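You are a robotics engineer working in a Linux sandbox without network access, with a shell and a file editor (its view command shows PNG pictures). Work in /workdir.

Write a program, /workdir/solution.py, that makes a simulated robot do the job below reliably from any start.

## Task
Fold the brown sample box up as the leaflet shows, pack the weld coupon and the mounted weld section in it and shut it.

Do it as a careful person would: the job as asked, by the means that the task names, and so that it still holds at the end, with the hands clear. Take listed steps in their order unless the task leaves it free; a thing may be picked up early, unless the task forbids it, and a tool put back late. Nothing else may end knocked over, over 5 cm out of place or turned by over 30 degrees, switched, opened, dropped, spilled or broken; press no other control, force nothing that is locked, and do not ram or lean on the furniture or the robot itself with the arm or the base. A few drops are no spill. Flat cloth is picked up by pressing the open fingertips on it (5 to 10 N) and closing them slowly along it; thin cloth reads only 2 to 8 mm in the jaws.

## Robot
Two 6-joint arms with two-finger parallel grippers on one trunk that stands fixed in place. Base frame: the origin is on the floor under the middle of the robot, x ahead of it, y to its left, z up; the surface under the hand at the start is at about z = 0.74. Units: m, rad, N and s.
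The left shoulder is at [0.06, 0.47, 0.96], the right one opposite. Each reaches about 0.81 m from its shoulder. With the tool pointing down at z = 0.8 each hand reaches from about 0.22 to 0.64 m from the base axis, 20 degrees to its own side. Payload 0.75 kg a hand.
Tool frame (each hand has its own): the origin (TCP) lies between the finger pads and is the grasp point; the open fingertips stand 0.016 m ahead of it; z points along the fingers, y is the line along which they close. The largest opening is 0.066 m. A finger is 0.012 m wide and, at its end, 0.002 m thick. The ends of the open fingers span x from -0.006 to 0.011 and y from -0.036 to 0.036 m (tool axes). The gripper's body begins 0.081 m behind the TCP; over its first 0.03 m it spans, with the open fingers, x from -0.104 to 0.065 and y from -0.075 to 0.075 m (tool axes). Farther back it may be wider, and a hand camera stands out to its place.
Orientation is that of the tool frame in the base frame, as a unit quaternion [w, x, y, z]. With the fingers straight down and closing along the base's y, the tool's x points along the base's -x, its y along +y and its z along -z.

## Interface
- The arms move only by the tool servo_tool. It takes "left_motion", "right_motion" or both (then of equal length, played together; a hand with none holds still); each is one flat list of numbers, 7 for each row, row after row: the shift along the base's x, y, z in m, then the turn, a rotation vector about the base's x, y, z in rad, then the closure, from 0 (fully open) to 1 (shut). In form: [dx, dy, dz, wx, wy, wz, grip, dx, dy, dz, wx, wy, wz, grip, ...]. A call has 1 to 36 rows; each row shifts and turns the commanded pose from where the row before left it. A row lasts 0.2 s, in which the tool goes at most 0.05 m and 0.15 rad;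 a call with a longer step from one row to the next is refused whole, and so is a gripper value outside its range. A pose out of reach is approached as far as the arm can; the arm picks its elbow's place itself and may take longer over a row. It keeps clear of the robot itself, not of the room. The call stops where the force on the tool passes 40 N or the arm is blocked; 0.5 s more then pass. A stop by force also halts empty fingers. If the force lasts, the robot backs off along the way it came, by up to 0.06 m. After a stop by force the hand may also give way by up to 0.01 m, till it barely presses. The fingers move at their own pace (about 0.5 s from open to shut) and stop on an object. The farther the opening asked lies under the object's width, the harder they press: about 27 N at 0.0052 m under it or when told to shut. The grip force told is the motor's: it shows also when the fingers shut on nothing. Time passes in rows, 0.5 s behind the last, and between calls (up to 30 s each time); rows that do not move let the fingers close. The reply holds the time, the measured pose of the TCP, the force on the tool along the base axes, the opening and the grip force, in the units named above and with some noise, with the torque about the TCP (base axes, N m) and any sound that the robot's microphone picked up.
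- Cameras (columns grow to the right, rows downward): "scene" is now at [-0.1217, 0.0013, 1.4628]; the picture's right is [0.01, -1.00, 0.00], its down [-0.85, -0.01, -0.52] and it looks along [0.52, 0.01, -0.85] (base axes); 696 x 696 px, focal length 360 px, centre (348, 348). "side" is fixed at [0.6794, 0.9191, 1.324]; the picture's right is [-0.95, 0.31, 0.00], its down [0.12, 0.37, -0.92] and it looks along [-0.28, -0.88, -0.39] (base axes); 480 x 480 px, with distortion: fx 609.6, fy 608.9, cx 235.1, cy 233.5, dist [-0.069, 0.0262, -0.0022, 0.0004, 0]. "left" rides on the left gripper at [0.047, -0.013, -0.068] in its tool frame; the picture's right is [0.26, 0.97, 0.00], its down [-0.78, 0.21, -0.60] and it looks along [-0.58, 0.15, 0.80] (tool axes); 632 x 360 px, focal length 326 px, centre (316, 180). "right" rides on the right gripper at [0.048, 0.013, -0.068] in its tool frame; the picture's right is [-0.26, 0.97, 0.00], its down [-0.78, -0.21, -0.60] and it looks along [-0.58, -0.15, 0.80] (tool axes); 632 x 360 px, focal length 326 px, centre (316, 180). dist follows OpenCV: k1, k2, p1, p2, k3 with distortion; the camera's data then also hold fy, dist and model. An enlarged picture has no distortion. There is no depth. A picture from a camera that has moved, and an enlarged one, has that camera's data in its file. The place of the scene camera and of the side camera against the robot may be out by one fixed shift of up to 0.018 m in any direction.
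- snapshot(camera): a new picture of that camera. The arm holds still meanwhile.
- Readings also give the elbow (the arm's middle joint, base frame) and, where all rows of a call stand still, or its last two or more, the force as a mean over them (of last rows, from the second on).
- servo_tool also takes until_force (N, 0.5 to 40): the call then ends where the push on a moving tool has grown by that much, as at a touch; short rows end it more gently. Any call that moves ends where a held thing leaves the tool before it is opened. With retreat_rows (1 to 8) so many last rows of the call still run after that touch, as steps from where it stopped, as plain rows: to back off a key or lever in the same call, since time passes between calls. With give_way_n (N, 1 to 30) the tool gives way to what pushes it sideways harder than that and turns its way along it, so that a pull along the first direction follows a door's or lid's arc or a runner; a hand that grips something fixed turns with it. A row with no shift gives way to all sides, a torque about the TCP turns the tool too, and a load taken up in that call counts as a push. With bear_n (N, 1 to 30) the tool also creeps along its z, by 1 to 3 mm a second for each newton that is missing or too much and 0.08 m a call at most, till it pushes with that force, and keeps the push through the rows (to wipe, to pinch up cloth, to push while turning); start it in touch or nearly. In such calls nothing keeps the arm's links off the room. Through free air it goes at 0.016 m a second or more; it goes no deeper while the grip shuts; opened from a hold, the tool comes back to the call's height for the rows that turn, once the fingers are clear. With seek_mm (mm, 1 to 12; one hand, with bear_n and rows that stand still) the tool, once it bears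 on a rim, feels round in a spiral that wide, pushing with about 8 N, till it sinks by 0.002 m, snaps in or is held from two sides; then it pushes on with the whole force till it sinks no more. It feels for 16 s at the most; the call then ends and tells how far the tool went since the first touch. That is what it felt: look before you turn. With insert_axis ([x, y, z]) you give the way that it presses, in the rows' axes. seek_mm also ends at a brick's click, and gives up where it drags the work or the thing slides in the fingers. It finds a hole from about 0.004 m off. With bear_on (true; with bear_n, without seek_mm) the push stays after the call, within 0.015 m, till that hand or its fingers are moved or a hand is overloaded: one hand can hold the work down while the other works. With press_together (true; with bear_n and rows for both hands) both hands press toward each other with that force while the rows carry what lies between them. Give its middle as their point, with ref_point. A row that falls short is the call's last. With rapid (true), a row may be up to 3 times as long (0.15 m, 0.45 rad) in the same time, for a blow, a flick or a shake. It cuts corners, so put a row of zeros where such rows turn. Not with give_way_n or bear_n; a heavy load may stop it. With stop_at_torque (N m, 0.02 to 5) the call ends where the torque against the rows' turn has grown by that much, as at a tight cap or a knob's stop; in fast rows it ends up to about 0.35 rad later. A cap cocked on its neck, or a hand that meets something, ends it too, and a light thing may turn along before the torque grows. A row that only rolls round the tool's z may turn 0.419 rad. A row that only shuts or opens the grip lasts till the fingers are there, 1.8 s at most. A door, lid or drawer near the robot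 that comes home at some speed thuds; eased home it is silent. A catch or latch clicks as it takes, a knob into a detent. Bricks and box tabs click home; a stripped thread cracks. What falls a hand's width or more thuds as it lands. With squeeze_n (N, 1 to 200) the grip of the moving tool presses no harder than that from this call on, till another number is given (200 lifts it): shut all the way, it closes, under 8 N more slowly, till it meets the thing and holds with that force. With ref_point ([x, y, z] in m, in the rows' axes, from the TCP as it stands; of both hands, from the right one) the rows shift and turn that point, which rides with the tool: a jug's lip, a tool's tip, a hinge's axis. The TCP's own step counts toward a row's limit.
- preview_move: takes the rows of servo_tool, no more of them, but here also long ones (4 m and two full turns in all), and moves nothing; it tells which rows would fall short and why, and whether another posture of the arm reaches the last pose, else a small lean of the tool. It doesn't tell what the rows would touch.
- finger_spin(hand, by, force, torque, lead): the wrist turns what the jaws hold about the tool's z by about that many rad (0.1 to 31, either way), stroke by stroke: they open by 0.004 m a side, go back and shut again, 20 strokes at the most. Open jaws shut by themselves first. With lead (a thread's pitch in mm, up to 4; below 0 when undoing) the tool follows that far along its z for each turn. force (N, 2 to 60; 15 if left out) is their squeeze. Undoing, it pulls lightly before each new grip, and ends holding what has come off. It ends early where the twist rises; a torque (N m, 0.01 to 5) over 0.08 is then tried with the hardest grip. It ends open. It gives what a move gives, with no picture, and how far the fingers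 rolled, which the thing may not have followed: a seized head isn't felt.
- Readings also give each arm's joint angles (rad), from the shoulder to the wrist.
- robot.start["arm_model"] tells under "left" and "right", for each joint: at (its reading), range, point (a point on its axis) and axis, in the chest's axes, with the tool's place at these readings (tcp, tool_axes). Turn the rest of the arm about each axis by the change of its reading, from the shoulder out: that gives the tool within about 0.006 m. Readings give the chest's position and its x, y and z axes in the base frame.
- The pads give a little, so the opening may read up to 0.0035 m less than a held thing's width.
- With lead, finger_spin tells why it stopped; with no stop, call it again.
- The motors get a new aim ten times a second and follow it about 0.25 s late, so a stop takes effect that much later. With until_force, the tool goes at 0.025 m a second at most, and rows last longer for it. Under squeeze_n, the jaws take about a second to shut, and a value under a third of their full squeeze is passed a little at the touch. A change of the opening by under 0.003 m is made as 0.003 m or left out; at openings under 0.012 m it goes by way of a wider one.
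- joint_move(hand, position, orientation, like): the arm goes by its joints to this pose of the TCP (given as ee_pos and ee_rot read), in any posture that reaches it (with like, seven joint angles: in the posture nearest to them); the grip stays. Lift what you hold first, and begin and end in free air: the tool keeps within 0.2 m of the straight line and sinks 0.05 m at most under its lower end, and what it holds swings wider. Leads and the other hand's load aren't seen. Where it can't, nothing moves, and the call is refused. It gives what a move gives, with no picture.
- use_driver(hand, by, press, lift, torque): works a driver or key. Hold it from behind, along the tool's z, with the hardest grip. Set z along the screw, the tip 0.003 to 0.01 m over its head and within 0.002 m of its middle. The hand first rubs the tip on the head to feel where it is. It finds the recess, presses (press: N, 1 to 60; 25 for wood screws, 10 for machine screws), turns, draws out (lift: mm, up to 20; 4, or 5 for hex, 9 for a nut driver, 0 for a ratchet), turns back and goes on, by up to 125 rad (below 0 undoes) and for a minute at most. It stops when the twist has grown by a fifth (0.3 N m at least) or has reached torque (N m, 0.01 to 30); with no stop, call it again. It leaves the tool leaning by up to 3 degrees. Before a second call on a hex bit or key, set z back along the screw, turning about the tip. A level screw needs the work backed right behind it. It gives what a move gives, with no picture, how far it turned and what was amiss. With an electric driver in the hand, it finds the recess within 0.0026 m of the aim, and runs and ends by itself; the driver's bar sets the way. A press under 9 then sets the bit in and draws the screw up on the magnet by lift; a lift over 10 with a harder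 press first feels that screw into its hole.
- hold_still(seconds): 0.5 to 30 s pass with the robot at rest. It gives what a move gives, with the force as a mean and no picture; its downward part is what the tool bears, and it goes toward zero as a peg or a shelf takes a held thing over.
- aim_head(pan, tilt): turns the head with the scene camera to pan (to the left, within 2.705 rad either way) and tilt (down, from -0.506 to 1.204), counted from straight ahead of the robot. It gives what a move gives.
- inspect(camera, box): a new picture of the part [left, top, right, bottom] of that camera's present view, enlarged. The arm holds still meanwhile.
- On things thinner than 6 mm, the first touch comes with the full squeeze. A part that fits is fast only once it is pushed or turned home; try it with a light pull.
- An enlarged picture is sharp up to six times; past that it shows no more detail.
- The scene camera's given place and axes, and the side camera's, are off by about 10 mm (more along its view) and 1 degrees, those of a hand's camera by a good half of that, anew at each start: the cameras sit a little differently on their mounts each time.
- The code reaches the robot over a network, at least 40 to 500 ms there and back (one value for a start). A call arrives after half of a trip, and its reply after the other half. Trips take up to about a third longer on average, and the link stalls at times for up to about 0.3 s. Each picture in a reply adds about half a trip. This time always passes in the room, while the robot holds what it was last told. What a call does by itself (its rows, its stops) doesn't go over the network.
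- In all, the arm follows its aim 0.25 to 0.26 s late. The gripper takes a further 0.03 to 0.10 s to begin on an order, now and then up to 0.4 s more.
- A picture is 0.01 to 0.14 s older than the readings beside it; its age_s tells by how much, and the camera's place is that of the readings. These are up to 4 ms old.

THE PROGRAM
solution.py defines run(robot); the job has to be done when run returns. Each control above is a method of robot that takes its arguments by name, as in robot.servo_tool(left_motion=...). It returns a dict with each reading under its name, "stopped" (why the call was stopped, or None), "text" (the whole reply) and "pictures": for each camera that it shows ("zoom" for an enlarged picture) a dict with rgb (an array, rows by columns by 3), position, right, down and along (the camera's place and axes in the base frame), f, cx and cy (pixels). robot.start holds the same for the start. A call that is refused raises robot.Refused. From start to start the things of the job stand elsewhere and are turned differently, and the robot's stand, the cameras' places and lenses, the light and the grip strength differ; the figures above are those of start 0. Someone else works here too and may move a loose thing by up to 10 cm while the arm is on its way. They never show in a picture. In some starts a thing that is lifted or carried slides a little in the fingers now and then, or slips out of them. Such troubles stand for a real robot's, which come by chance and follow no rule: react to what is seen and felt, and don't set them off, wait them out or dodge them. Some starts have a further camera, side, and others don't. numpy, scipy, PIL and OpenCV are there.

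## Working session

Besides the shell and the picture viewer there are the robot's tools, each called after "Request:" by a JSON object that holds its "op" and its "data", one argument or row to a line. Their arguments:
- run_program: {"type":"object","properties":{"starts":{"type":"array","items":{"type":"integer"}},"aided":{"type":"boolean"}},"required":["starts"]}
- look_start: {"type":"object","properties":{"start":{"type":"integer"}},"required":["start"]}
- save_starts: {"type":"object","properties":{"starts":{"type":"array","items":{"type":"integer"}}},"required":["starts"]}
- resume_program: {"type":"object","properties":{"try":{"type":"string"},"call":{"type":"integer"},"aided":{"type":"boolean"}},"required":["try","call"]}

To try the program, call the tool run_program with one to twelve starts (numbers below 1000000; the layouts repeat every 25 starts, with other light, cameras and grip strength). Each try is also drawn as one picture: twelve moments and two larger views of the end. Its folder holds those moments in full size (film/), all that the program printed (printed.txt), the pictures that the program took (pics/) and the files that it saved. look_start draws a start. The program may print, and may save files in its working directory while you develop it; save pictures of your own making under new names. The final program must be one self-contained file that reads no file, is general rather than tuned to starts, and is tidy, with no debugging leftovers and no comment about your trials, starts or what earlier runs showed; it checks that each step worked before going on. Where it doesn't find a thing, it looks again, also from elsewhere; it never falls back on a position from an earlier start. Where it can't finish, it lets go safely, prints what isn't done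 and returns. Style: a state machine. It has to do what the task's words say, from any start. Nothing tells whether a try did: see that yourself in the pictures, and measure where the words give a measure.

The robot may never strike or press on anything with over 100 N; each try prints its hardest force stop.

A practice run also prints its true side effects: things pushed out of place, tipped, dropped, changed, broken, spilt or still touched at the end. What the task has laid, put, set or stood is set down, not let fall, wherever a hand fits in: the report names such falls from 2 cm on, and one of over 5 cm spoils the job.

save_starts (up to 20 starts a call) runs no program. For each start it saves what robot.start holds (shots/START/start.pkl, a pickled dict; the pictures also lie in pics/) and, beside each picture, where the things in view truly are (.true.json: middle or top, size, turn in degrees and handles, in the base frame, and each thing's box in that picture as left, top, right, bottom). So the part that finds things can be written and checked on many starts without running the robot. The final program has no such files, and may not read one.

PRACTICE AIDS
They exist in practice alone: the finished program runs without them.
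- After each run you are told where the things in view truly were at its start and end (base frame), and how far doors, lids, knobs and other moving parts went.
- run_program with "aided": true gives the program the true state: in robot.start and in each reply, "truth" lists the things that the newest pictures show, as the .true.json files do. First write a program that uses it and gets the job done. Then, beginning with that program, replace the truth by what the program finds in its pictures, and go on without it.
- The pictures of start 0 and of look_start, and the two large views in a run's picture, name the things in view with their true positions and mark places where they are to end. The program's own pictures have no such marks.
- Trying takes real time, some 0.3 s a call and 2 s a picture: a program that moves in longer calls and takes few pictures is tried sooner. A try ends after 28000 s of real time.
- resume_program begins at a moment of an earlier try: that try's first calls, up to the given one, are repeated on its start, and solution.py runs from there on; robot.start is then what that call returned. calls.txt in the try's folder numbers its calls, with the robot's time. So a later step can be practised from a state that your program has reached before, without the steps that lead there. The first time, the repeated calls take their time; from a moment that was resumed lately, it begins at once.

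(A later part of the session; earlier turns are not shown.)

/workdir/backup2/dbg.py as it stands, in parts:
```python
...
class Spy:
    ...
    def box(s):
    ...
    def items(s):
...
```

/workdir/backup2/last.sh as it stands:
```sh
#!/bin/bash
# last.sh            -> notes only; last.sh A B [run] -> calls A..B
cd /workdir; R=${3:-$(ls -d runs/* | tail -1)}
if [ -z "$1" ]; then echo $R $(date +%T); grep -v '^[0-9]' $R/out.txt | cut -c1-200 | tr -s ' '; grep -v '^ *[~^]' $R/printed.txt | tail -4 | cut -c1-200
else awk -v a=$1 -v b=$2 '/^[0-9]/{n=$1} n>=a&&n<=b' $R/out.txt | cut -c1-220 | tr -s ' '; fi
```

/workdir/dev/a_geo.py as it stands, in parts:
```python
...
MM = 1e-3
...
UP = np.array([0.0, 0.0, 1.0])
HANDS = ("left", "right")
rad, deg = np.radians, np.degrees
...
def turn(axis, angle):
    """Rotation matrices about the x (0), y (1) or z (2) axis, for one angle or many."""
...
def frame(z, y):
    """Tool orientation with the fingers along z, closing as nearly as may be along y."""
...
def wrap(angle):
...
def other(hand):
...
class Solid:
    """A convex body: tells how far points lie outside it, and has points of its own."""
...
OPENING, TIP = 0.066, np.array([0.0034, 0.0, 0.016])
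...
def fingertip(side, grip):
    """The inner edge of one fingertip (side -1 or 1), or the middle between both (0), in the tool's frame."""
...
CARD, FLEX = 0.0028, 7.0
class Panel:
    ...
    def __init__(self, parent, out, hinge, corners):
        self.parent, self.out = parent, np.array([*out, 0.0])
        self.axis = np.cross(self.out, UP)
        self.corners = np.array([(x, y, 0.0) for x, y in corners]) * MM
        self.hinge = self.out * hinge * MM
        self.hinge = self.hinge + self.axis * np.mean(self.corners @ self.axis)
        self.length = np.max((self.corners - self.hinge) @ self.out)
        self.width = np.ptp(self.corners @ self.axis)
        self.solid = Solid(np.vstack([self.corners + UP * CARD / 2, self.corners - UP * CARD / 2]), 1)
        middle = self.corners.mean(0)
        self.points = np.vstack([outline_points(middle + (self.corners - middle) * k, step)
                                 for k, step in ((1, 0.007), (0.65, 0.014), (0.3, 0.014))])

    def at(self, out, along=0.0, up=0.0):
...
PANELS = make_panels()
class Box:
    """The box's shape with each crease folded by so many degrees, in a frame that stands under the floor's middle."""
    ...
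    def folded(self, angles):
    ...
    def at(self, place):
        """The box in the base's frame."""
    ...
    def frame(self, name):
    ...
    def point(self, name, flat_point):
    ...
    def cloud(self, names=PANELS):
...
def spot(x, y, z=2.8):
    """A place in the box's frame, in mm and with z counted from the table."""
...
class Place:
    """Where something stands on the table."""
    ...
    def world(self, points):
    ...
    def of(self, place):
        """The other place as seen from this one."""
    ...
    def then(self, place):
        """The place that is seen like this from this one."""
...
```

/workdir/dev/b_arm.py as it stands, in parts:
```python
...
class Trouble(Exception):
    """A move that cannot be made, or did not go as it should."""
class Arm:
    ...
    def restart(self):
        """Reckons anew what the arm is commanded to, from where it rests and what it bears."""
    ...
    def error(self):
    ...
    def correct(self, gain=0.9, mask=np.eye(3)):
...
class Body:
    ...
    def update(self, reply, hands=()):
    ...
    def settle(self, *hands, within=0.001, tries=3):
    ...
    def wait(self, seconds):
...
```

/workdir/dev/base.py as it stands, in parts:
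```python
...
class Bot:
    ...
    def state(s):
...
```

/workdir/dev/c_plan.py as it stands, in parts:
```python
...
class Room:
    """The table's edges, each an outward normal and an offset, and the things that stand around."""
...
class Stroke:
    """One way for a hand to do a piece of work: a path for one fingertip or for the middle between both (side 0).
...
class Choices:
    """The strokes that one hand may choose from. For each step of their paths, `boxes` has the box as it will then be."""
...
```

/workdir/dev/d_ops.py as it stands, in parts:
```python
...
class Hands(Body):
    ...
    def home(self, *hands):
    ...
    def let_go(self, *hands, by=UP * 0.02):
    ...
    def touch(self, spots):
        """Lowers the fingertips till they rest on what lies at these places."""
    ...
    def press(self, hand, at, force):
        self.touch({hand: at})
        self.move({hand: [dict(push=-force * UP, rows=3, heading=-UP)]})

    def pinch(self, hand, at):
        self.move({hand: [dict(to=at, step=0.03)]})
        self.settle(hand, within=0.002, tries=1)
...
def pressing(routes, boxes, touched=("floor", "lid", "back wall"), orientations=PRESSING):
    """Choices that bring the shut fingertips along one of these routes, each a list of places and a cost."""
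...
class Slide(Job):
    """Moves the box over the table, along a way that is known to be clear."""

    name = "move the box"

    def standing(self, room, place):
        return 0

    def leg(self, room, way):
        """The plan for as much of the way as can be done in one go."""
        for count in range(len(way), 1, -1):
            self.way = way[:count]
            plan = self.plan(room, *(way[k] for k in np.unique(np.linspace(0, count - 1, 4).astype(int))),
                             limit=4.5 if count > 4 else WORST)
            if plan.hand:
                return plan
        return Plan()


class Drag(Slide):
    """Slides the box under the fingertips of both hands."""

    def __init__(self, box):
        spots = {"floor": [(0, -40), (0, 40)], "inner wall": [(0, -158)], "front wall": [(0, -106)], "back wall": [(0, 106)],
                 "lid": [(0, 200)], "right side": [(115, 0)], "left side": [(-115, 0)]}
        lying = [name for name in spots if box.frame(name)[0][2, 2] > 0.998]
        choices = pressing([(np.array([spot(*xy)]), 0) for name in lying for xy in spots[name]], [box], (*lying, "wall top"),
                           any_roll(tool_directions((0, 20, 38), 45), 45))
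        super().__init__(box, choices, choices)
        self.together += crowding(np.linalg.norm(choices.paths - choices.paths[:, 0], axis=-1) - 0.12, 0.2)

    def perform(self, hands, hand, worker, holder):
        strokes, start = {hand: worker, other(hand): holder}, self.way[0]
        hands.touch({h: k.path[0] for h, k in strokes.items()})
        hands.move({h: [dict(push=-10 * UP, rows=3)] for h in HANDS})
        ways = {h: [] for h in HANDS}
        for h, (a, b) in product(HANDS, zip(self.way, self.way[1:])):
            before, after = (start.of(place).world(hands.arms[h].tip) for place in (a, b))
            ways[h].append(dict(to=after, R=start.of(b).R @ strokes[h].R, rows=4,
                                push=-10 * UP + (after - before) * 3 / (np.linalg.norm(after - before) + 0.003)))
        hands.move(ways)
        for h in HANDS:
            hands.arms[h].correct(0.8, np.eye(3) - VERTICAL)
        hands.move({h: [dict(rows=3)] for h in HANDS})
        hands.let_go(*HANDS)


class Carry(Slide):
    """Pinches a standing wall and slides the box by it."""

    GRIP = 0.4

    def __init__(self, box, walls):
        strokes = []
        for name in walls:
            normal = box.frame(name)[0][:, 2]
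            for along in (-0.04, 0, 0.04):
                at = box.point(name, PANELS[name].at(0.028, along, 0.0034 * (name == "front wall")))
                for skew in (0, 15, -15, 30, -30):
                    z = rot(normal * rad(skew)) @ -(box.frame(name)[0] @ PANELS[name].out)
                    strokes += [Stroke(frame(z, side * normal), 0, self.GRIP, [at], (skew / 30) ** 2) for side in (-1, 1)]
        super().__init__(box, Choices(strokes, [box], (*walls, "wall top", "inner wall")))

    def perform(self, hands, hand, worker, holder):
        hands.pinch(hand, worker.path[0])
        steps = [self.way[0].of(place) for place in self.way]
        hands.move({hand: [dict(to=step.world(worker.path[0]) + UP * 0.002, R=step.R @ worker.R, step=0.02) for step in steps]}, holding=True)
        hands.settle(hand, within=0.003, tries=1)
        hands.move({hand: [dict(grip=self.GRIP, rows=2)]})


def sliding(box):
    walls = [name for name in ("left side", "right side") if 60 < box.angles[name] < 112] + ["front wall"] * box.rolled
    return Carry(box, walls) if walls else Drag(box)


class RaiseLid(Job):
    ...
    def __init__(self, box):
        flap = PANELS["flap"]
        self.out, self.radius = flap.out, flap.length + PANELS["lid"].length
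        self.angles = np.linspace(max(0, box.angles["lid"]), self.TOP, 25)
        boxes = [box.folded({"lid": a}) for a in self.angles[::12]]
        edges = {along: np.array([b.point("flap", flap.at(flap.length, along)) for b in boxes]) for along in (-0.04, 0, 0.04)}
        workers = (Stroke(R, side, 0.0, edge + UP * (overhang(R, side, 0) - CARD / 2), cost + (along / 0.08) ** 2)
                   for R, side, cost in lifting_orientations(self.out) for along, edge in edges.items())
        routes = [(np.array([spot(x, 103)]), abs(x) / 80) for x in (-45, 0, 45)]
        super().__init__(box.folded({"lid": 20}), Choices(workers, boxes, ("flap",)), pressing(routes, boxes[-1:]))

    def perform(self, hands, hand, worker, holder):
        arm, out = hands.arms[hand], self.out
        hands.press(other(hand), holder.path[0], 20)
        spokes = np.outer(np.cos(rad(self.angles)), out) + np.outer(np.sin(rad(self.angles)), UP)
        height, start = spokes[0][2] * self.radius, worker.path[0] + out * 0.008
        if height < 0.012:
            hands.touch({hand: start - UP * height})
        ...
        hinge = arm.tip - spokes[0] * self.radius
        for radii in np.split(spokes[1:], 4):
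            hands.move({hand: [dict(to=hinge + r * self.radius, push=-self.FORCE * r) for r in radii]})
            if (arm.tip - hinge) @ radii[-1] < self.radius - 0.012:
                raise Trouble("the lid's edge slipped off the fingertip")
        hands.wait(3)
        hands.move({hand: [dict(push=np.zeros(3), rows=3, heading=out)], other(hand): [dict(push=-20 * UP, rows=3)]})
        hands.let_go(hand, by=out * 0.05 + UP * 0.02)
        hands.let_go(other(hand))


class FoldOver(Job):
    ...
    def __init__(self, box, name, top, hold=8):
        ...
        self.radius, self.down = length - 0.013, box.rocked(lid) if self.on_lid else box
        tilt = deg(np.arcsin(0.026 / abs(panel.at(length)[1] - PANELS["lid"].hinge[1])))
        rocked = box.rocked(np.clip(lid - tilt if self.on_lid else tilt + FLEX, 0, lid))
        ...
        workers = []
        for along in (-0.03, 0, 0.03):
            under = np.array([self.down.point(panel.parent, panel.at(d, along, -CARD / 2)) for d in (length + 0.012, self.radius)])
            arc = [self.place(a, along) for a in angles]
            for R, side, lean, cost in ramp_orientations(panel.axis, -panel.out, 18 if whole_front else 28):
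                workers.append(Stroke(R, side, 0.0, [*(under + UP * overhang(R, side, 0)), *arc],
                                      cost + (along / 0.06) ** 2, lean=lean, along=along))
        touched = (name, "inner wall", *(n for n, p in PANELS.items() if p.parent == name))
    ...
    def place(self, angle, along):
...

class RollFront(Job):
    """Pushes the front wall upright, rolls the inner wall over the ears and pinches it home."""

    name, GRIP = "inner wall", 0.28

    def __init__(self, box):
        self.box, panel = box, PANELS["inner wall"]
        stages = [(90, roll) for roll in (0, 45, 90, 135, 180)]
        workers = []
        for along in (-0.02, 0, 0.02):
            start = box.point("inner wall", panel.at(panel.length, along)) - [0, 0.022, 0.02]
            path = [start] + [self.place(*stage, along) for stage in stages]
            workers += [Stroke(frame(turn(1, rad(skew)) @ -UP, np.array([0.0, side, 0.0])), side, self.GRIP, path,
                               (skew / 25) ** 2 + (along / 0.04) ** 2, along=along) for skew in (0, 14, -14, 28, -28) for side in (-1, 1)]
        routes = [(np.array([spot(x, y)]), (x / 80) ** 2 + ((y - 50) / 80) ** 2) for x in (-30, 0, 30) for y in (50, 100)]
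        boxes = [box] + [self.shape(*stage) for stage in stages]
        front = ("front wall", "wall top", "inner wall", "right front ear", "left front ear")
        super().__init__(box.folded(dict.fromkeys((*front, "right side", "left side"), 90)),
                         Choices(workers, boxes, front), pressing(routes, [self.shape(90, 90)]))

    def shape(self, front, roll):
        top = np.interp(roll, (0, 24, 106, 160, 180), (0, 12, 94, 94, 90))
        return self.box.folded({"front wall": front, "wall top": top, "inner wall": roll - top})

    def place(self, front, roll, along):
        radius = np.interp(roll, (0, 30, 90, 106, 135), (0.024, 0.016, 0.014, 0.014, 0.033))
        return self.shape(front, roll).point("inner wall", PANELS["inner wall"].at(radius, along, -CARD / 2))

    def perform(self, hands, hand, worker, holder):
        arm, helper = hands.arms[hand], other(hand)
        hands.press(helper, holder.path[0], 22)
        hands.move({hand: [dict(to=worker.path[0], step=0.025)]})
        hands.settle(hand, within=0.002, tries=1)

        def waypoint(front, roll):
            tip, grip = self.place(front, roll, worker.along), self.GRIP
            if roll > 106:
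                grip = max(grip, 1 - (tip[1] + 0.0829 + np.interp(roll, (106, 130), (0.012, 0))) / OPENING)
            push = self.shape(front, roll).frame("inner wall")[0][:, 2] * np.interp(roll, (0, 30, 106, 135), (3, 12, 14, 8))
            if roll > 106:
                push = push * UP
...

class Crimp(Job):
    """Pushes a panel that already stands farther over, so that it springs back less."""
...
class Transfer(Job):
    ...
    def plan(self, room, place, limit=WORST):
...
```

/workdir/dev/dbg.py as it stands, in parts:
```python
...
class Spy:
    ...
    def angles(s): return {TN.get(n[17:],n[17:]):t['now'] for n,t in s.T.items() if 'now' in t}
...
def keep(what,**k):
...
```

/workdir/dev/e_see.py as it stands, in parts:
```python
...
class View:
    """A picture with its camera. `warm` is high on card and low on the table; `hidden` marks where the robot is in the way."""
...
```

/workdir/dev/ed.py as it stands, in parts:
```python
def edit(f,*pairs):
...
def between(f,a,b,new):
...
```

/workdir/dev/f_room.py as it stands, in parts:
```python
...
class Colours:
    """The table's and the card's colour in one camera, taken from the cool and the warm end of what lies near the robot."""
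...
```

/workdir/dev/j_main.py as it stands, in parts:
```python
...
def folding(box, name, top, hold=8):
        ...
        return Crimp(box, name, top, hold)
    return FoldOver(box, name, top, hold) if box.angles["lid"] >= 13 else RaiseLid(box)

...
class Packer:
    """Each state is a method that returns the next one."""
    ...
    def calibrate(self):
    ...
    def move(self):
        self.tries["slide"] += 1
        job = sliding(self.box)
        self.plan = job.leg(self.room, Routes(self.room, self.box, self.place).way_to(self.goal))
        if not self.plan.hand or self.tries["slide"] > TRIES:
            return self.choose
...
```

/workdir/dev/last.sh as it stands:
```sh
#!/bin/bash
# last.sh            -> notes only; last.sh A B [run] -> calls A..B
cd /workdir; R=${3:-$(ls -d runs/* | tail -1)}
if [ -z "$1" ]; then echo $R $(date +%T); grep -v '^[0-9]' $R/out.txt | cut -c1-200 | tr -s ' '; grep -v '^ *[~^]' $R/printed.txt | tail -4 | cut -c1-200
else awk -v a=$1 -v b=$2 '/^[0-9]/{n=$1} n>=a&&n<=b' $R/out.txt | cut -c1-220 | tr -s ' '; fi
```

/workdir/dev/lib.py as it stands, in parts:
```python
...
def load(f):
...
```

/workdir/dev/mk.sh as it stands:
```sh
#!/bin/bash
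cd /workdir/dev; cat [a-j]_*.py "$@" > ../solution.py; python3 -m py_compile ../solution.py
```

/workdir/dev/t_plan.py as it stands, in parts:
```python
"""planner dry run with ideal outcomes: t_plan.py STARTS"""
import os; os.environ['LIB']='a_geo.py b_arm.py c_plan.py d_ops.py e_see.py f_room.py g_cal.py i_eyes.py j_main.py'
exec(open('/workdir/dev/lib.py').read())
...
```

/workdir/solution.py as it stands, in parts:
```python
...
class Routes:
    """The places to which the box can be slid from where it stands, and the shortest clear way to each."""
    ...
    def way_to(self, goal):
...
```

```bash
cd /workdir/dev; ./last.sh 257 284 runs/048_start7 | cut -c1-170 | grep -v -E "touch|travel" | head -24;  ./last.sh 321 346 runs/048_start7 | cut -c1-170 | grep -v -E "touch|travel"
```

```text
260 perform r[1 203 19] e[1 -1 2] F[0 -1 3] bw=-2.3 lid=14.8 box=(443,43,162.0,2) 
261 settle r[1 204 16] e[1 0 -1] F[1 -1 2] box=(443,43,162.0,4) 
263 settle l[29 -194 10] e[-1 -1 0] F[3 0 2] 
267 perform l[28 -168 5] e[-2 1 0] F[-3 -1 -2] 
268 settle l[31 -169 4] e[1 0 -1] F[-2 0 -3] 
269 perform l[31 -169 3] e[1 -1 0] F[3 0 12] 
270 perform r[0 30 75] e[0 0 0] F[3 7 1] lid=19.5 box=(443,43,162.0,3) 
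272 settle r[2 33 8] e[2 3 -4] F[3 9 2] bw=0.5 fw=1.5 
276 press r[-1 27 3] e[-1 -3 0] F[-2 -5 38] 
277 sweep l[31 -169 3] e[1 -3 -15] F[0 -1 1] fw=5.0 box=(443,43,162.0,0) stopped in row 2 (right hand): the force on the tool passed its limit at 44 N (the readings are f
front wall: stopped in row 2 (right hand): the force on the tool passed its limit at 44 N (the readings are from after the stop); the commanded pose is now the measured o
278 give_up l[31 -169 3] e[0 0 0] F[1 0 0] | r[-1 27 5] e[0 0 0] F[1 3 1] box=(443,43,162.0,1) 
279 let_go l[31 -169 19] e[1 0 -4] F[-4 0 -4] | r[0 29 19] e[1 2 -7] F[-2 -4 -3] lid=21.8 wt=1.9 fw=2.1 box=(441,42,162.0,4) 
280 leave l[32 -169 118] e[2 1 -2] F[-1 1 -3] | r[0 29 115] e[2 2 -5] F[0 -2 -3] lid=24.3 iw=1.1 wt=0.9 fw=-0.3 box=(441,43,163.0,0) 
282 home r[21 500 267] e[1 2 -7] F[0 -1 1] 
 look 284 lid=24.3 iw=1.1 box=(441,43,163.0,0)
 do 284 t=564 cpu=24 FoldOver front wall 1.0 (439,45,163) l dir105 tilt35 q[-18 37 101 -52 44 36] | r dir-90 tilt15 q[42 28 107 14 33 107] |
325 settle r[29 50 12] e[-1 0 -1] F[3 5 2] 
330 press r[27 47 5] e[-3 -3 -1] F[-2 -5 24] 
331 perform l[1 -176 53] e[1 -1 -3] F[-1 1 2] w48 
332 settle l[2 -176 51] e[2 -1 -4] F[5 -1 1] w48 
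333 perform l[1 -78 80] e[1 5 0] F[8 -5 1] w48 | r[26 47 5] e[-4 -3 -1] F[-1 0 27] iw=7.0 wt=8.3 fw=90.5 box=(441,38,162.0,0) 
334 perform l[10 -44 60] e[10 24 -7] F[3 -5 3] w48 | r[26 48 5] e[-4 -2 -1] F[-1 1 24] Rfe=95.0 iw=11.1 wt=66.0 Lfe=94.4 
335 perform l[11 -48 44] e[11 13 -9] F[-2 5 6] w48 | r[26 48 5] e[-4 -2 -1] F[-1 -3 24] Rs=89.9 Rfe=89.6 iw=12.6 wt=94.1 fw=85.5 Ls=89.8 Lfe=89.3 
336 perform l[13 -53 36] e[13 8 -11] F[-5 9 6] w49 | r[26 48 5] e[-4 -2 -1] F[-1 -3 25] iw=34.8 wt=90.0 fw=86.4 
337 perform r[26 47 5] e[-4 -3 0] F[-1 -1 19] iw=36.1 
338 perform l[4 -43 36] e[4 0 9] F[7 -3 4] w32 Rfe=92.0 iw=32.8 fw=89.5 Lfe=91.6 
339 perform l[15 -70 2] e[15 1 -4] F[0 2 19] w29 Rfe=89.7 iw=61.0 wt=97.0 Lfe=89.7 
340 perform l[7 -76 10] e[7 2 4] F[-9 6 -10] w8 bw=1.8 iw=109.9 wt=70.3 box=(445,35,160.0,2) 
341 perform l[11 -74 7] e[11 4 1] F[-8 5 -13] w13 bw=0.0 iw=107.3 wt=68.2 box=(443,36,161.0,0) 
342 perform l[8 -76 15] e[8 2 9] F[12 -5 -4] w8 bw=3.1 iw=105.9 wt=74.4 box=(445,36,160.0,3) 
343 perform l[1 -76 19] e[1 2 13] F[2 0 0] w59 bw=0.1 lid=22.0 iw=102.4 wt=76.5 box=(444,35,160.0,0) 
344 let_go l[3 -75 36] e[2 1 -4] F[0 0 -4] w59 | r[23 48 25] e[0 0 0] F[-3 -5 -4] box=(443,34,160.0,0) 
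345 leave l[2 -75 116] e[1 2 -4] F[0 0 -2] w59 | r[23 48 121] e[-1 0 1] F[-1 -2 -4] 
 look 348 Rs=89.6 lid=22.2 iw=102.3 wt=76.6 fw=89.6 Ls=89.8 box=(443,34,160.0,0)
 do 348 t=676 cpu=29 Carry move the box 0.0 (440,37,160) ->(400,-23,170) l dir180 tilt0 q[-54 42 80 0 58 55] |
```

```bash
cd /workdir/dev; cat > mkres.py <<'EOF'
"""mkres.py RUN JOBS [python lines to run on packer s] -> x_resume.py"""
import sys,pickle,numpy as np
run,jobs=sys.argv[1],int(sys.argv[2])
with open(f'/workdir/runs/{run}/state.pkl','rb') as f: c=pickle.load(f)
def lit(v):
    if isinstance(v,dict): return '{'+','.join(f'{k!r}:{lit(x)}' for k,x in v.items())+'}'
    if isinstance(v,np.ndarray): return f'np.array({v.tolist()})'
    if isinstance(v,(list,tuple)): return '['+','.join(map(lit,v))+']'
    return repr(float(v)) if isinstance(v,np.floating) else repr(v)
open('/workdir/dev/x_resume.py','w').write(f'''
CAL={lit(c)}
_work2=Packer.work
def work(s):
    s.left-=1
    if s.left<0: return None
    return _work2(s)
Packer.work=work
def survey(s):
    c,e=CAL,s.eyes; s.left={jobs}; keep(**c)
    for h,a in s.hands.arms.items(): a.calibrate(c['faults'][h])
    e.wide=View(s.hands.robot.snapshot(camera='scene')['pictures']['scene']); e.fault=c['fault']; e.gauge=Place(*c['gauge'])
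    e.colours=Colours.__new__(Colours); vars(e.colours).update(c['colours'])
    s.fixtures=Room(c['edges'],[Solid(t,1) for t in c['things']]); s.calibrated=True
    r=s.hands.robot; s.place=e.gauge.then(r.place()); s.box=Box(r.angles())
    {'; '.join(sys.argv[3:])}
    return s.look
Packer.survey=survey
''')
EOF
python3 - <<'EOF'
from ed import *
edit('a_geo.py',("""        self.width = np.ptp(self.corners @ self.axis)
""","""        self.width = np.ptp(self.corners @ self.axis)
        self.rim = np.mean((self.corners - self.hinge)[(self.corners - self.hinge) @ self.out > self.length - MM] @ self.axis)
"""))
edit('d_ops.py',
("""        self.touch({hand: at})
        self.move({hand: [dict(push=-force * UP, rows=3, heading=-UP)]})
""","""        self.touch({hand: at})
        self.move({hand: [dict(push=-min(force, 18) * UP, rows=3, heading=-UP)]})
        if force > 18:
            self.move({hand: [dict(push=-np.clip(force + 19 - self.arms[hand].force[2], 12, force) * UP, rows=2)]})
"""),
("""        tilt = deg(np.arcsin(0.026 / abs(panel.at(length)[1]""","""        tilt = deg(np.arcsin(0.026 / abs(panel.at(length, panel.rim)[1]"""),
("""        for along in (-0.03, 0, 0.03):
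            under =""","""        for along in panel.rim + np.array([0, -0.18, 0.18]) * panel.width:
            under ="""),
("cost + (along / 0.06) ** 2, lean=lean","cost + ((along - panel.rim) / 0.06) ** 2, lean=lean"),
("""        for along in (-0.03, 0, 0.03):
            arc = [self.place(a, along) for a in self.angles]
            workers += [Stroke(R, 0, 1.0, [arc[0] + panel.out * 0.022, *arc], (along / 0.06) ** 2 + 3 * (0.6 + R[:, 2] @ panel.out) ** 2,
                               along=along) for""","""        for along in panel.rim + np.array([0, -0.18, 0.18]) * panel.width:
            arc, cost = [self.place(a, along) for a in self.angles], ((along - panel.rim) / 0.06) ** 2
            workers += [Stroke(R, 0, 1.0, [arc[0] + panel.out * 0.022, *arc], cost + 3 * (0.6 + R[:, 2] @ panel.out) ** 2, along=along)
                        for"""),
("""        for radii in np.split(spokes[1:], 4):
            hands.move({hand: [dict(to=hinge + r * self.radius, push=-self.FORCE * r) for r in radii]})
            if (arm.tip - hinge) @ radii[-1] < self.radius - 0.012:
                raise Trouble("the lid's edge slipped off the fingertip")
        hands.wait(3)
        hands.move({hand: [dict(push=np.zeros(3), rows=3, heading=out)], other(hand): [dict(push=-20 * UP, rows=3)]})
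""","""        hands.move({hand: [dict(to=hinge + r * self.radius, push=-self.FORCE * r) for r in spokes[1:]]})
        hands.wait(3)
        hands.move({hand: [dict(push=np.zeros(3), rows=3, heading=out)], other(hand): [dict(push=-20 * UP, rows=3)]})
"""),
("self.TOP, 25)\n        boxes = [box.folded({\"lid\": a}) for a in self.angles[::12]]","self.TOP, 15)\n        boxes = [box.folded({\"lid\": a}) for a in self.angles[::7]]"),
)
between('d_ops.py',"""        hands.move({h: [dict(push=-10 * UP, rows=3)] for h in HANDS})""","class Carry",'''        hands.move({h: [dict(rows=5)] for h in HANDS}, bear_n=self.FORCE)
        steps = [start.of(place) for place in self.way]
        pivot = np.mean([k.path[0] for k in strokes.values()], 0)
        ways = {h: [] for h in HANDS}
        for h in HANDS:
            tips = [step.world(pivot) + turn(2, self.SLIP * wrap(step.yaw)) @ (hands.arms[h].aim - pivot) for step in steps]
            ways[h] = [dict(to=to, R=step.R @ strokes[h].R, rows=4, push=4 * (to - last) / (np.linalg.norm(to - last) + 0.003))
                       for step, to, last in zip(steps[1:], tips[1:], tips)] + [dict(rows=3)]
        hands.move(ways, bear_n=self.FORCE)
        for arm in hands.arms.values():
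            arm.restart()
        hands.let_go(*HANDS, by=UP * 0.03)


''')
edit('d_ops.py',('''both hands."""

    def __init__(self, box):
        spots''','''both hands. These slip round on the card, so they turn farther than the box is to."""

    FORCE, SLIP = 5.0, 1.3

    def __init__(self, box):
        spots'''))
between('d_ops.py','class RollFront','class Crimp','''class RollFront(Job):
    """Pushes the front wall upright, rolls the inner wall over the ears and pinches it home."""

    name, GRIP = "inner wall", 0.15
    # The leading fingertip's y and z and the opening, in mm; the push inward and downward, in N.
    ROLL = ((-78, 66, 56, 6, 1), (-68, 62, 56, 7, 4), (-57, 58, 56, 6, 6), (-51, 45, 56, 3, 7), (-46, 42, 36, 6, 12), (-48, 29, 33, 4, 12))

    def __init__(self, box):
        panel, now = PANELS["inner wall"], box.angles["wall top"] + box.angles["inner wall"]
        rising = [box.folded({"front wall": a}) for a in np.linspace(min(box.angles["front wall"] + 25, 80), 90, 3)]
        pushed = panel.at(np.interp(now, (5, 30), (0.024, 0.006)), 0, -CARD / 2)
        arc = np.array([b.point("inner wall", pushed) for b in rising])
        edge = box.point("inner wall", panel.at(panel.length))
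        start = np.array([0, box.cloud()[:, 1].min() - 0.022, min(edge[2] - 0.02, arc[0, 2])])
        path = np.array([start, *arc, *(spot(0, y, z) for y, z, *_ in self.ROLL[2:4])])
        workers = [Stroke(frame(turn(1, rad(skew)) @ -UP, np.array([0.0, side, 0.0])), side, self.GRIP, path + [x, 0, 0],
                          (skew / 25) ** 2 + (x / 0.04) ** 2) for x in (-0.02, 0, 0.02) for skew in (0, 14, -14, 28, -28) for side in (-1, 1)]
        routes = [(np.array([spot(x, y)]), (x / 80) ** 2 + ((y - 50) / 80) ** 2) for x in (-30, 0, 30) for y in (50, 100)]
        boxes = [box, *rising, *(rising[-1].folded({"wall top": top, "inner wall": 14}) for top in (65, 92))]
        front = ("front wall", "wall top", "inner wall", "right front ear", "left front ear")
        super().__init__(box.folded(dict.fromkeys((*front, "right side", "left side"), 90)),
                         Choices(workers, boxes, front), pressing(routes, boxes[-2:-1]))

    def perform(self, hands, hand, worker, holder):
        arm, helper, x = hands.arms[hand], other(hand), worker.path[0][0] / MM
        hands.press(helper, holder.path[0], 22)
        hands.move({hand: [dict(to=worker.path[0], step=0.025)]})
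        hands.settle(hand, within=0.002, tries=1)
        hands.move({hand: [dict(to=to, push=np.array([0, 3.0, 0]), rows=2) for to in worker.path[1:4]]})
        for y, z, gap, inward, down in self.ROLL:
            grip = 1 - gap * MM / OPENING
            to = spot(x, y, z) + worker.R @ (arm.point - fingertip(worker.side, grip))
            hands.move({hand: [dict(to=to, grip=grip, push=np.array([0.0, inward, -down]), rows=3)]})
            arm.correct(0.5)
        if arm.error[2] > 0.012:
            raise Trouble("the inner wall does not go down behind the ears")
        arm.point, arm.bias, low = TIP, arm.bias * 0.5, spot(x, -78, 6)
        hands.move({hand: [dict(to=low + [0, 0.007, 0.008], grip=0.55, push=-14 * UP, rows=4),
                           dict(to=low + [0, 0.007, 0], push=-20 * UP, rows=3)], helper: [dict(push=-16 * UP, rows=2)]})
        arm.bias = np.zeros(6)
        hands.move({hand: [dict(push=np.zeros(3), heading=UP, rows=2), dict(to=low, grip=1.0, rows=5)]})
        for _ in range(3):
            for lean in (13, -5):
                hands.move({hand: [dict(R=turn(0, rad(lean)) @ frame(worker.R[:, 2] * [1, 0, 1], worker.R[:, 1] * [0, 1, 0]), rows=4)]})
            if arm.width < 0.0105:
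                break
        hands.move({hand: [dict(grip=0.7, rows=6), dict(grip=0.1, rows=3)]})
        hands.let_go(*HANDS)

    def give_up(self, hands, plan):
        hands.move({plan.hand: [dict(grip=0.0, rows=3)]})
        hands.let_go(plan.hand, by=UP * 0.07)
        hands.let_go(other(plan.hand))


''')
edit('j_main.py',('box.angles["lid"] >= 13','box.angles["lid"] >= 17'))
EOF
cat ed.py fake.py x_fake.py; grep -n "^6[0-9] \|^38[0-3] " ../runs/048_start14/calls.txt ../runs/048_start2/calls.txt | cut -c1-120 | head -20
```

```text
def edit(f,*pairs):
    s=open('/workdir/dev/'+f).read()
    for a,b in pairs:
        assert a in s,(f,a); s=s.replace(a,b,1)
    open('/workdir/dev/'+f,'w').write(s)
def between(f,a,b,new):
    s=open('/workdir/dev/'+f).read(); i=s.index(a); j=s.index(b,i) if b else len(s)
    open('/workdir/dev/'+f,'w').write(s[:i]+new+s[j:])
"""kinematic stand-in that only catches Python errors: fake.py [start]"""
import sys,os,json,glob,pickle,runpy,numpy as np
from scipy.spatial.transform import Rotation as Rot
os.environ['FAKE']='1'
st=int(sys.argv[1]) if len(sys.argv)>1 else 10
class Fake:
    class Refused(Exception): pass
    def __init__(s):
        s.start=pickle.load(open(f'/workdir/shots/{st}/start.pkl','rb'))
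        d=json.load(open(f'/workdir/shots/{st}/pics/000_scene.true.json')); s.start['truth']=d if isinstance(d,list) else d['things']
        if len(sys.argv)>4:
            for t in s.start['truth']:
                if t['name']=='brown sample box': t['centre'][:2]=map(float,sys.argv[2:4]); t['yaw']=float(sys.argv[4])
                for a in sys.argv[5:]:
                    if t['name'].endswith(a.split('=')[0].replace('_',' ')): t['now']=float(a.split('=')[1])
        for f in glob.glob(f'/workdir/shots/{st}/pics/*.true.json'): s.start['truth']+=[t for t in json.load(open(f))['things'] if t['name'] not in [u['name'] for u in s.start['truth']]]
        s.s=dict(s.start); s.s['text']=''; s.s['stopped']=None
        s.P={h:np.array(s.s[h+'_ee_pos']) for h in('left','right')}; s.R={h:Rot.from_quat(np.roll(s.s[h+'_ee_rot'],-1)) for h in s.P}
    def servo_tool(s,**k):
        for h in s.P:
            if h+'_motion' not in k: continue
            M=np.array(k[h+'_motion']).reshape(-1,7); assert len(M)<=36 and np.isfinite(M).all()
            assert np.linalg.norm(M[:,:3],axis=1).max()<=.05 and np.linalg.norm(M[:,3:6],axis=1).max()<=.15 and 0<=M[:,6].min() and M[:,6].max()<=1
            for r in M: s.P[h]=s.P[h]+r[:3]; s.R[h]=Rot.from_rotvec(r[3:6])*s.R[h]
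            p=s.P[h].copy(); w=0.033*(1-M[-1,6]); low=min(s.R[h].apply([0,y,0.016])[2] for y in(w,-w)); p[2]=max(p[2],0.742-low)
            s.s[h+'_ee_pos']=p.tolist(); s.s[h+'_ee_rot']=np.roll(s.R[h].as_quat(),1).tolist(); s.s[h+'_gripper_width']=2*w
        return dict(s.s)
    def inspect(s,**k): return {**s.s,'pictures':{'zoom':s.start['pictures']['scene']}}
    def __getattr__(s,n): return lambda **k: dict(s.s)
os.makedirs('/tmp/fake',exist_ok=True); os.chdir('/tmp/fake')
for f in glob.glob('*'): os.remove(f)
runpy.run_path('/workdir/solution.py')['run'](Fake())

def _fcal(s,room):
    first,x=s.sight_blank(); s.hands.work_at(Place(*x[:3]),Box(),room)
    for h in HANDS:
        for q in viewpoints(h,Place(*x[:3]),room): s.hands.travel({h:(q,0.0)}); print('  vp',h,_ints(deg(q)),_ints(forward(h,q)[0]*1000))
        s.hands.home(h)
    return s.robot.place()
Eyes.calibrate=_fcal
_w2=Packer.work
def _fwork(s):
    j=s.job; p=s.plan; n=_w2(s); r=s.hands.robot; T=r.r.s['truth']; inv={v:k for k,v in TN.items()}
    T[:]=[t for t in T if 'now' not in t]+[{'name':'brown sample box '+inv.get(k,k),'now':a,'pivot':[9,9,9]} for k,a in j.outcome.angles.items()]
    for t in T:
        if t['name']=='brown sample box': t['centre'][:2]=j.way[-1].p[:2]; t['yaw']=deg(j.way[-1].yaw)
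        if t['name']==j.name: t['centre'][:2]=p.target.place.p[:2]; t['yaw']=deg(p.target.place.yaw)
        elif t['name'] in s.packed: P=j.way[-1].then(j.way[0].of(s.items[t['name']].place)); t['centre'][:2]=P.p[:2]; t['yaw']=deg(P.yaw)
    return n
Packer.work=_fwork
Transfer.holds=lambda s,a: True
../runs/048_start14/calls.txt:60:60 114.5 s snapshot
../runs/048_start14/calls.txt:61:61 119.2 s servo_tool
../runs/048_start14/calls.txt:62:62 119.6 s inspect
../runs/048_start14/calls.txt:63:63 120.3 s inspect
../runs/048_start14/calls.txt:64:64 124.9 s inspect
../runs/048_start14/calls.txt:65:65 126.2 s inspect
../runs/048_start14/calls.txt:66:66 126.4 s snapshot
../runs/048_start14/calls.txt:67:67 132.6 s servo_tool
../runs/048_start14/calls.txt:68:68 132.7 s inspect
../runs/048_start14/calls.txt:69:69 134.5 s servo_tool
../runs/048_start14/calls.txt:380:380 718.6 s servo_tool
../runs/048_start14/calls.txt:381:381 721.1 s servo_tool
../runs/048_start14/calls.txt:382:382 722.5 s servo_tool
../runs/048_start14/calls.txt:383:383 723.6 s servo_tool
../runs/048_start2/calls.txt:60:60 113.1 s servo_tool
../runs/048_start2/calls.txt:61:61 113.3 s inspect
../runs/048_start2/calls.txt:62:62 113.9 s inspect
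../runs/048_start2/calls.txt:63:63 117.4 s inspect
../runs/048_start2/calls.txt:64:64 118.6 s inspect
../runs/048_start2/calls.txt:65:65 118.7 s snapshot
```

```bash
cd /workdir/dev; python3 - <<'EOF'
from ed import *
edit('d_ops.py',("""    name = "move the box"

""","""    name, STEPS = "move the box", 40

"""),
("for count in range(len(way), 1, -1):","for count in range(min(len(way), self.STEPS + 1), 1, -1):"),
("FORCE, SLIP = 5.0, 1.3","FORCE, SLIP, STEPS = 5.0, 1.3, 6"),
("""def sliding(box):
    walls = [name for name in ("left side", "right side") if 60 < box.angles[name] < 112] + ["front wall"] * box.rolled
    return Carry(box, walls) if walls else Drag(box)
""","""def sliding(box, room, way):
    \"\"\"The job that takes the box farthest along this way, and its plan.\"\"\"
    walls = [name for name in ("left side", "right side") if 60 < box.angles[name] < 112] + ["front wall"] * box.rolled
    if walls:
        job = Carry(box, walls)
        plan = job.leg(room, way)
        if plan.hand:
            return job, plan
    job = Drag(box)
    return job, job.leg(room, way)
"""))
edit('j_main.py',("""        job = sliding(self.box)
        self.plan = job.leg(self.room, Routes(self.room, self.box, self.place).way_to(self.goal))
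""","""        job, self.plan = sliding(self.box, self.room, Routes(self.room, self.box, self.place).way_to(self.goal))
"""))
EOF
(python3 t_plan.py 15 16 17 > /tmp/p1.txt 2>&1 &) ; (python3 t_plan.py 13 21 22 > /tmp/p2.txt 2>&1 &) ; python3 mkres.py 048_start14 4; ./mk.sh dbg.py x_truth.py x_resume.py; python3 -m py_compile ../solution.py; sleep 1; cat /tmp/p1.txt /tmp/p2.txt
```

```text
(no output)
```

Request:
{"op": "resume_program", "data": {
  "try": "048_start14",
  "call": 61,
  "aided": true
}}

```text
start 14: the program ran to its end; ended at 257 s after 78 calls; force stops 0; side effects: none; picture: runs/049_start14/film.png
truly, at the start (base frame, m): brown sample box middle [0.369, -0.098, 0.741], turned 136.0 degrees; weld coupon middle [0.559, 0.104, 0.749], turned -24.0 degrees; brown sample box inside top [0.367, -0.099, 0.743], turned 136.0 degrees; mounted weld section middle [0.618, 0.179, 0.749], turned 108.0 degrees; brown sample box back wall middle [0.295, -0.174, 0.741], turned to -0.0 degrees (shut 90.0, open 0.0); brown sample box right side middle [0.286, -0.017, 0.741], turned to 0.0 degrees (shut 90.0, open 0.0); brown sample box right back ear middle [0.212, -0.093, 0.741], turned to 0.0 degrees (shut 90.0, open 0.0); brown sample box left side middle [0.451, -0.179, 0.741], turned to 0.0 degrees (shut 90.0, open 0.0); brown sample box left back ear middle [0.378, -0.254, 0.741], turned to 0.0 degrees (shut 90.0, open 0.0); brown sample box front wall middle [0.442, -0.022, 0.741], turned to -0.0 degrees (shut 90.0, open 0.0); brown sample box lid middle [0.225, -0.246, 0.741], turned to 0.0 degrees (shut 90.0, open 0.0); brown sample box wall top middle [0.461, -0.003, 0.741], turned to -0.0 degrees (shut 90.0, open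 0.0); brown sample box right front ear middle [0.361, 0.059, 0.741], turned to -0.0 degrees (shut 90.0, open 0.0); brown sample box right lid wing middle [0.147, -0.174, 0.741], turned to 0.0 degrees (shut 90.0, open 0.0); brown sample box left front ear middle [0.526, -0.102, 0.741], turned to -0.0 degrees (shut 90.0, open 0.0); brown sample box left lid wing middle [0.298, -0.322, 0.741], turned to 0.0 degrees (shut 90.0, open 0.0)
truly, at the end (base frame, m): brown sample box middle [0.341, -0.012, 0.742], turned -171.0 degrees; weld coupon middle [0.559, 0.104, 0.749], turned -24.0 degrees; brown sample box inside top [0.341, -0.014, 0.743], turned -171.0 degrees; mounted weld section middle [0.618, 0.179, 0.749], turned 108.0 degrees; brown sample box lid flap middle [0.387, -0.297, 0.808], turned to 1.1 degrees (shut 90.0, open 0.0); brown sample box right lid wing middle [0.269, -0.229, 0.772], turned to 0.5 degrees (shut 90.0, open 0.0); brown sample box lid middle [0.373, -0.21, 0.771], turned to 22.5 degrees (shut 90.0, open 0.0); brown sample box left lid wing middle [0.477, -0.196, 0.772], turned to 0.3 degrees (shut 90.0, open 0.0); brown sample box inner wall middle [0.315, 0.146, 0.742], turned to -0.0 degrees (shut 90.0, open 0.0); brown sample box right back ear middle [0.244, -0.134, 0.742], turned to 0.2 degrees (shut 90.0, open 0.0); brown sample box wall top middle [0.32, 0.119, 0.742], turned to 0.0 degrees (shut 90.0, open 0.0); brown sample box back wall middle [0.358, -0.116, 0.741], turned to -0.0 degrees (shut 90.0, open 0.0); brown sample box front wall middle [0.324, 0.092, 0.742], turned to 0.0 degrees (shut 90.0, open 0.0)
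truly, parts that move: brown sample box back wall turns from 90 (shut) to 0 (open) degrees: -0 at the start, -0 to -0 on the way, -0 at the end; brown sample box right side turns from 90 (shut) to 0 (open) degrees: 0 at the start, 0 to 0.1 on the way, 0.1 at the end; brown sample box right back ear turns from 90 (shut) to 0 (open) degrees: 0 at the start, 0 to 0.2 on the way, 0.2 at the end; brown sample box left side turns from 90 (shut) to 0 (open) degrees: 0 at the start, 0 to 0.3 on the way, 0.3 at the end; brown sample box left back ear turns from 90 (shut) to 0 (open) degrees: 0 at the start, 0 to 0.3 on the way, 0.3 at the end; brown sample box front wall turns from 90 (shut) to 0 (open) degrees: -0 at the start, -0 to 0.1 on the way, 0 at the end; brown sample box lid turns from 90 (shut) to 0 (open) degrees: 0 at the start, 0 to 57.9 on the way, 22.5 at the end; brown sample box wall top turns from 90 (shut) to 0 (open) degrees: -0 at the start, -0 to -0 on the way, 0 at the end
```

```bash
cd /workdir/dev; ./last.sh 0 60 | cut -c1-170 | grep -v -E "touch|travel|leave|settle"; cat /tmp/p1.txt /tmp/p2.txt
```

```text
 look 3 box=(369,-98,136.0,0)
 item mounted weld section (614,185,108) 0 
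 item weld coupon (556,109,336) 0 
 do 3 t=119 cpu=2 Drag move the box 3.4 (367,-95,136) ->(347,-5,196) l dir180 tilt20 q[-60 58 55 8 47 69] | r dir-45 tilt38 q[34 28 133 97 31 -7] |
11 perform l[-4 -39 3] e[-4 1 0] F[9 -2 6] | r[0 103 5] e[0 -3 0] F[0 6 7] 
12 perform l[101 -51 3] e[-18 -1 0] F[-9 3 8] | r[-17 -28 5] e[7 -8 0] F[1 9 8] box=(356,-28,160.0,0) 
13 let_go l[111 -54 24] e[10 -3 -9] F[-2 1 -3] | r[-13 -28 30] e[4 0 -5] F[-2 -8 -3] box=(355,-26,160.0,0) 
16 home l[-40 -438 264] e[3 -7 -10] F[-1 1 2] | r[197 373 269] e[3 -4 -5] F[-1 1 2] 
 look 18 box=(355,-26,160.0,0)
 do 18 t=150 cpu=3 Drag move the box 0.6 (352,-23,160) ->(347,-5,196) l dir0 tilt0 q[-56 54 61 0 65 -81] | r dir0 tilt0 q[49 24 122 0 34 69] |
26 perform l[-1 -40 3] e[-1 0 0] F[2 -1 6] | r[0 199 2] e[0 -1 0] F[2 2 8] 
27 perform l[47 -27 3] e[-5 5 0] F[0 -3 6] | r[-129 128 2] e[-5 -3 0] F[5 5 8] box=(333,-22,-177.0,0) 
28 let_go l[57 -20 25] e[10 7 -8] F[0 1 -4] | r[-137 131 29] e[-7 3 -3] F[-1 1 -4] box=(332,-24,-177.0,0) 
31 home l[-30 -430 266] e[13 0 -8] F[0 1 1] | r[189 381 270] e[-5 5 -4] F[-2 1 1] 
 look 33 box=(332,-24,-177.0,0)
 do 33 t=178 cpu=3 Drag move the box 0.6 (330,-20,184) ->(347,-5,196) l dir0 tilt0 q[-60 49 72 0 59 116] | r dir0 tilt0 q[42 28 114 0 38 -97] |
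43 perform l[0 -40 3] e[0 0 0] F[2 -5 6] | r[1 200 2] e[1 0 0] F[2 2 6] 
44 perform l[-5 -48 3] e[-3 3 0] F[0 4 7] | r[-75 177 2] e[-6 -2 0] F[6 3 7] box=(342,-15,-171.0,0) 
45 let_go l[-11 -53 28] e[-6 -4 -4] F[0 1 -4] | r[-77 177 28] e[-2 0 -4] F[0 0 -3] box=(342,-14,-171.0,0) 
48 home l[-49 -433 270] e[-7 -3 -4] F[0 0 1] | r[192 381 270] e[-2 4 -4] F[-1 -1 1] 
 look 50 box=(342,-14,-171.0,0)
 do 50 t=211 cpu=4 RaiseLid lid 0.2 (340,-11,189) r dir-90 tilt12 q[21 26 118 21 35 -6] | l dir90 tilt30 q[-59 57 60 -18 35 -116] |
57 press l[-1 103 5] e[-1 0 -3] F[-3 9 20] 
58 press l[-1 103 5] e[-1 0 -3] F[0 2 22] 
15 50s lid:0.5 D1(37,-11,334) Rs:1.1 C3(43,-2,5) D0(51,4,4) Ls:1.4 Lfe:0.9 C0(44,-8,343) Rfe:0.4 fw:0.7 roll:0.3 Lbe:1.9 C0(42,1,14) Rbe:0.5 C0(48,-1,45) Rw:0.6 C0(54,-1,84) Lw:0.8 C0(51,-16,24) flap:0.9 bw:3.2 C0(36,-1,15) sec:0.3 cou:0.0 shut:0.0
16 67s D0(41,1,199) lid:0.6 D3(41,-12,239) Ls:0.9 C3(45,-12,207) D1(51,-12,158) Rs:1.0 C0(47,-6,158) Rfe:0.8 C0(41,-0,198) Lfe:0.5 fw:1.0 roll:0.2 C0(42,-7,176) Lbe:0.5 C0(42,2,207) Rbe:1.7 C0(56,3,128) Lw:0.6 C1(61,-4,96) Rw:0.8 C0(56,-22,36) flap:1.0 C0(55,-13,36) bw:2.9 C0(43,5,37) sec:0.2 cou:0.0 C0(43,5,17) shut:0.0
17 68s D2(42,-0,166) lid:0.3 PARK-sec:4.9 D4(47,-12,146) Rs:1.3 PARK-cou:4.4 C1(53,0,106) Ls:3.0 C0(54,3,127) Rfe:0.8 C1(34,-9,208) Lfe:0.7 C0(44,-9,158) fw:0.5 roll:1.1 Lbe:1.1 C0(40,-0,189) Rbe:2.8 C0(50,0,128) Lw:0.6 C0(52,3,136) flap:0.8 C1(47,-21,33) Rw:1.5 C0(47,-18,36) bw:2.9 sec:0.2 C0(39,-6,346) cou:1.6 shut:0.0
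13 42s lid:1.0 D1(39,-12,239) Ls:0.9 C1(44,-13,210) D1(51,-9,159) Rs:0.9 C0(49,-3,158) Rfe:0.8 C0(41,2,199) Lfe:0.4 fw:1.2 roll:0.2 Rbe:1.9 C0(41,-6,167) Lbe:0.5 C0(51,-0,128) Lw:0.6 C0(46,8,160) flap:0.7 C0(56,3,99) Rw:0.8 C0(48,3,139) bw:3.1 sec:0.4 cou:1.2 C0(46,3,159) shut:0.0
21 51s lid:0.4 Ls:3.7 C0(39,-4,192) C1(43,-4,191) D0(50,-9,174) Rs:2.2 C0(37,-1,194) Lfe:0.4 C0(44,-0,166) Rfe:0.8 fw:0.9 roll:0.3 C0(40,-7,178) Lbe:0.5 C0(38,2,208) Rbe:1.7 C0(46,5,148) Lw:0.6 flap:0.7 C0(52,-22,89) Rw:0.8 C0(48,-16,49) bw:2.9 C0(45,5,58) sec:0.3 C0(45,3,98) cou:0.0 C0(44,3,158) shut:0.0
22 51s D1(35,4,179) lid:0.2 PARK-cou:2.0 PARK-sec:0.6 D0(38,16,197) Ls:2.0 C1(43,6,176) D0(50,-6,168) Rs:1.5 Rfe:0.8 C0(39,3,200) Lfe:0.4 fw:0.5 roll:0.2 Rbe:1.9 C0(39,-3,178) Lbe:0.5 C0(46,9,158) flap:0.7 Lw:1.3 C0(51,3,88) Rw:0.8 C0(50,12,130) bw:2.9 sec:0.2 cou:0.0 C0(44,12,159) shut:0.0
```

```bash
cd /workdir/dev; ./last.sh 60 80 | cut -c1-170 | grep -v -E "touch|travel|leave|settle" | tail -8; grep -E "^(379|380|381|405|406|431|432) " ../runs/048_start2/calls.txt; (python3 t_plan.py 0 1 3 4 5 6 8 > /tmp/p1.txt 2>&1 &) ; (python3 t_plan.py 9 11 12 18 19 20 23 24 > /tmp/p2.txt 2>&1 &) ; python3 mkres.py 048_start2 1; ./mk.sh dbg.py x_truth.py x_resume.py; python3 -m py_compile ../solution.py
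```

```text
68 meet_edge r[0 321 -1] e[-1 1 0] F[6 8 4] | l[-1 103 5] e[-1 0 -3] F[0 -2 22] 
69 meet_edge r[0 321 -1] e[-1 1 0] F[6 10 4] | l[-1 103 5] e[-1 0 -3] F[0 -4 22] box=(341,-13,-171.0,0) 
70 perform r[0 231 164] e[0 0 1] F[4 6 4] fl=3.4 lid=57.6 
71 perform 
72 perform r[-1 231 164] e[0 0 1] F[-2 -1 -1] | l[-1 102 4] e[-1 -1 -3] F[0 -1 26] fl=1.1 lid=22.5 
73 let_go r[-1 278 185] e[0 -3 1] F[-6 -2 -2] 
74 let_go l[-2 102 23] e[-1 0 -1] F[-3 8 -4] box=(341,-12,-171.0,0) 
 look 78 fl=1.1 lid=22.5 box=(341,-12,-171.0,0)
379 666.7 s servo_tool
380 668.5 s servo_tool
381 668.5 s inspect
405 705.9 s servo_tool
406 705.9 s inspect
431 748.9 s servo_tool
432 749.0 s inspect
```

Request:
{"op": "resume_program", "data": {
  "try": "048_start2",
  "call": 380,
  "aided": true
}}

```text
start 2: the program ran to its end; ended at 710 s after 28 calls; force stops 1, the hardest at 40 N; side effects: none; picture: runs/050_start2/film.png
truly, at the start (base frame, m): brown sample box middle [0.444, -0.081, 0.741], turned -162.0 degrees; weld coupon middle [0.51, 0.349, 0.749], turned -161.0 degrees; brown sample box inside top [0.445, -0.083, 0.743], turned -162.0 degrees; mounted weld section middle [0.578, 0.233, 0.749], turned -120.0 degrees; brown sample box right side middle [0.334, -0.117, 0.741], turned to 0.0 degrees (shut 90.0, open 0.0); brown sample box right front ear middle [0.301, -0.014, 0.741], turned to -0.0 degrees (shut 90.0, open 0.0); brown sample box right back ear middle [0.367, -0.217, 0.741], turned to 0.0 degrees (shut 90.0, open 0.0); brown sample box front wall middle [0.412, 0.02, 0.741], turned to -0.0 degrees (shut 90.0, open 0.0); brown sample box back wall middle [0.477, -0.182, 0.741], turned to -0.0 degrees (shut 90.0, open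 0.0); brown sample box wall top middle [0.403, 0.046, 0.741], turned to -0.0 degrees (shut 90.0, open 0.0); brown sample box inner wall middle [0.395, 0.071, 0.741], turned to 0.0 degrees (shut 90.0, open 0.0); brown sample box right lid wing middle [0.409, -0.313, 0.741], turned to 0.0 degrees (shut 90.0, open 0.0); brown sample box left side middle [0.554, -0.045, 0.741], turned to 0.0 degrees (shut 90.0, open 0.0); brown sample box lid middle [0.508, -0.277, 0.741], turned to 0.0 degrees (shut 90.0, open 0.0); brown sample box left front ear middle [0.521, 0.057, 0.741], turned to -0.0 degrees (shut 90.0, open 0.0); brown sample box left back ear middle [0.587, -0.145, 0.741], turned to 0.0 degrees (shut 90.0, open 0.0)
truly, at the end (base frame, m): brown sample box middle [0.455, -0.009, 0.742], turned 153.0 degrees; weld coupon middle [0.51, 0.349, 0.749], turned -161.0 degrees; brown sample box inside top [0.455, -0.011, 0.743], turned 153.0 degrees; mounted weld section middle [0.578, 0.233, 0.749], turned -120.0 degrees; brown sample box lid flap middle [0.324, -0.266, 0.809], turned to 1.3 degrees (shut 90.0, open 0.0); brown sample box lid middle [0.364, -0.188, 0.771], turned to 22.8 degrees (shut 90.0, open 0.0); brown sample box left lid wing middle [0.457, -0.238, 0.772], turned to 0.2 degrees (shut 90.0, open 0.0); brown sample box right lid wing middle [0.269, -0.142, 0.772], turned to 0.2 degrees (shut 90.0, open 0.0); brown sample box left back ear middle [0.496, -0.147, 0.765], turned to -12.9 degrees (shut 90.0, open 0.0); brown sample box right front ear middle [0.434, 0.088, 0.767], turned to 92.1 degrees (shut 90.0, open 0.0)
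truly, parts that move: brown sample box right side turns from 90 (shut) to 0 (open) degrees: 0 at the start, 0 to 148.2 on the way, 86.8 at the end; brown sample box right front ear turns from 90 (shut) to 0 (open) degrees: -0 at the start, -34.7 to 158.5 on the way, 92.1 at the end; brown sample box right back ear turns from 90 (shut) to 0 (open) degrees: 0 at the start, -34.7 to 0.2 on the way, -16.7 at the end; brown sample box front wall turns from 90 (shut) to 0 (open) degrees: -0 at the start, -0.1 to 84.3 on the way, 45.3 at the end; brown sample box back wall turns from 90 (shut) to 0 (open) degrees: -0 at the start, -2.7 to 6.3 on the way, -0 at the end; brown sample box wall top turns from 90 (shut) to 0 (open) degrees: -0 at the start, -0.2 to 8 on the way, 1.4 at the end; brown sample box inner wall turns from 90 (shut) to 0 (open) degrees: 0 at the start, 0 to 6.9 on the way, 1.4 at the end; brown sample box right lid wing turns from 90 (shut) to 0 (open) degrees: 0 at the start, 0 to 0.3 on the way, 0.2 at the end
```

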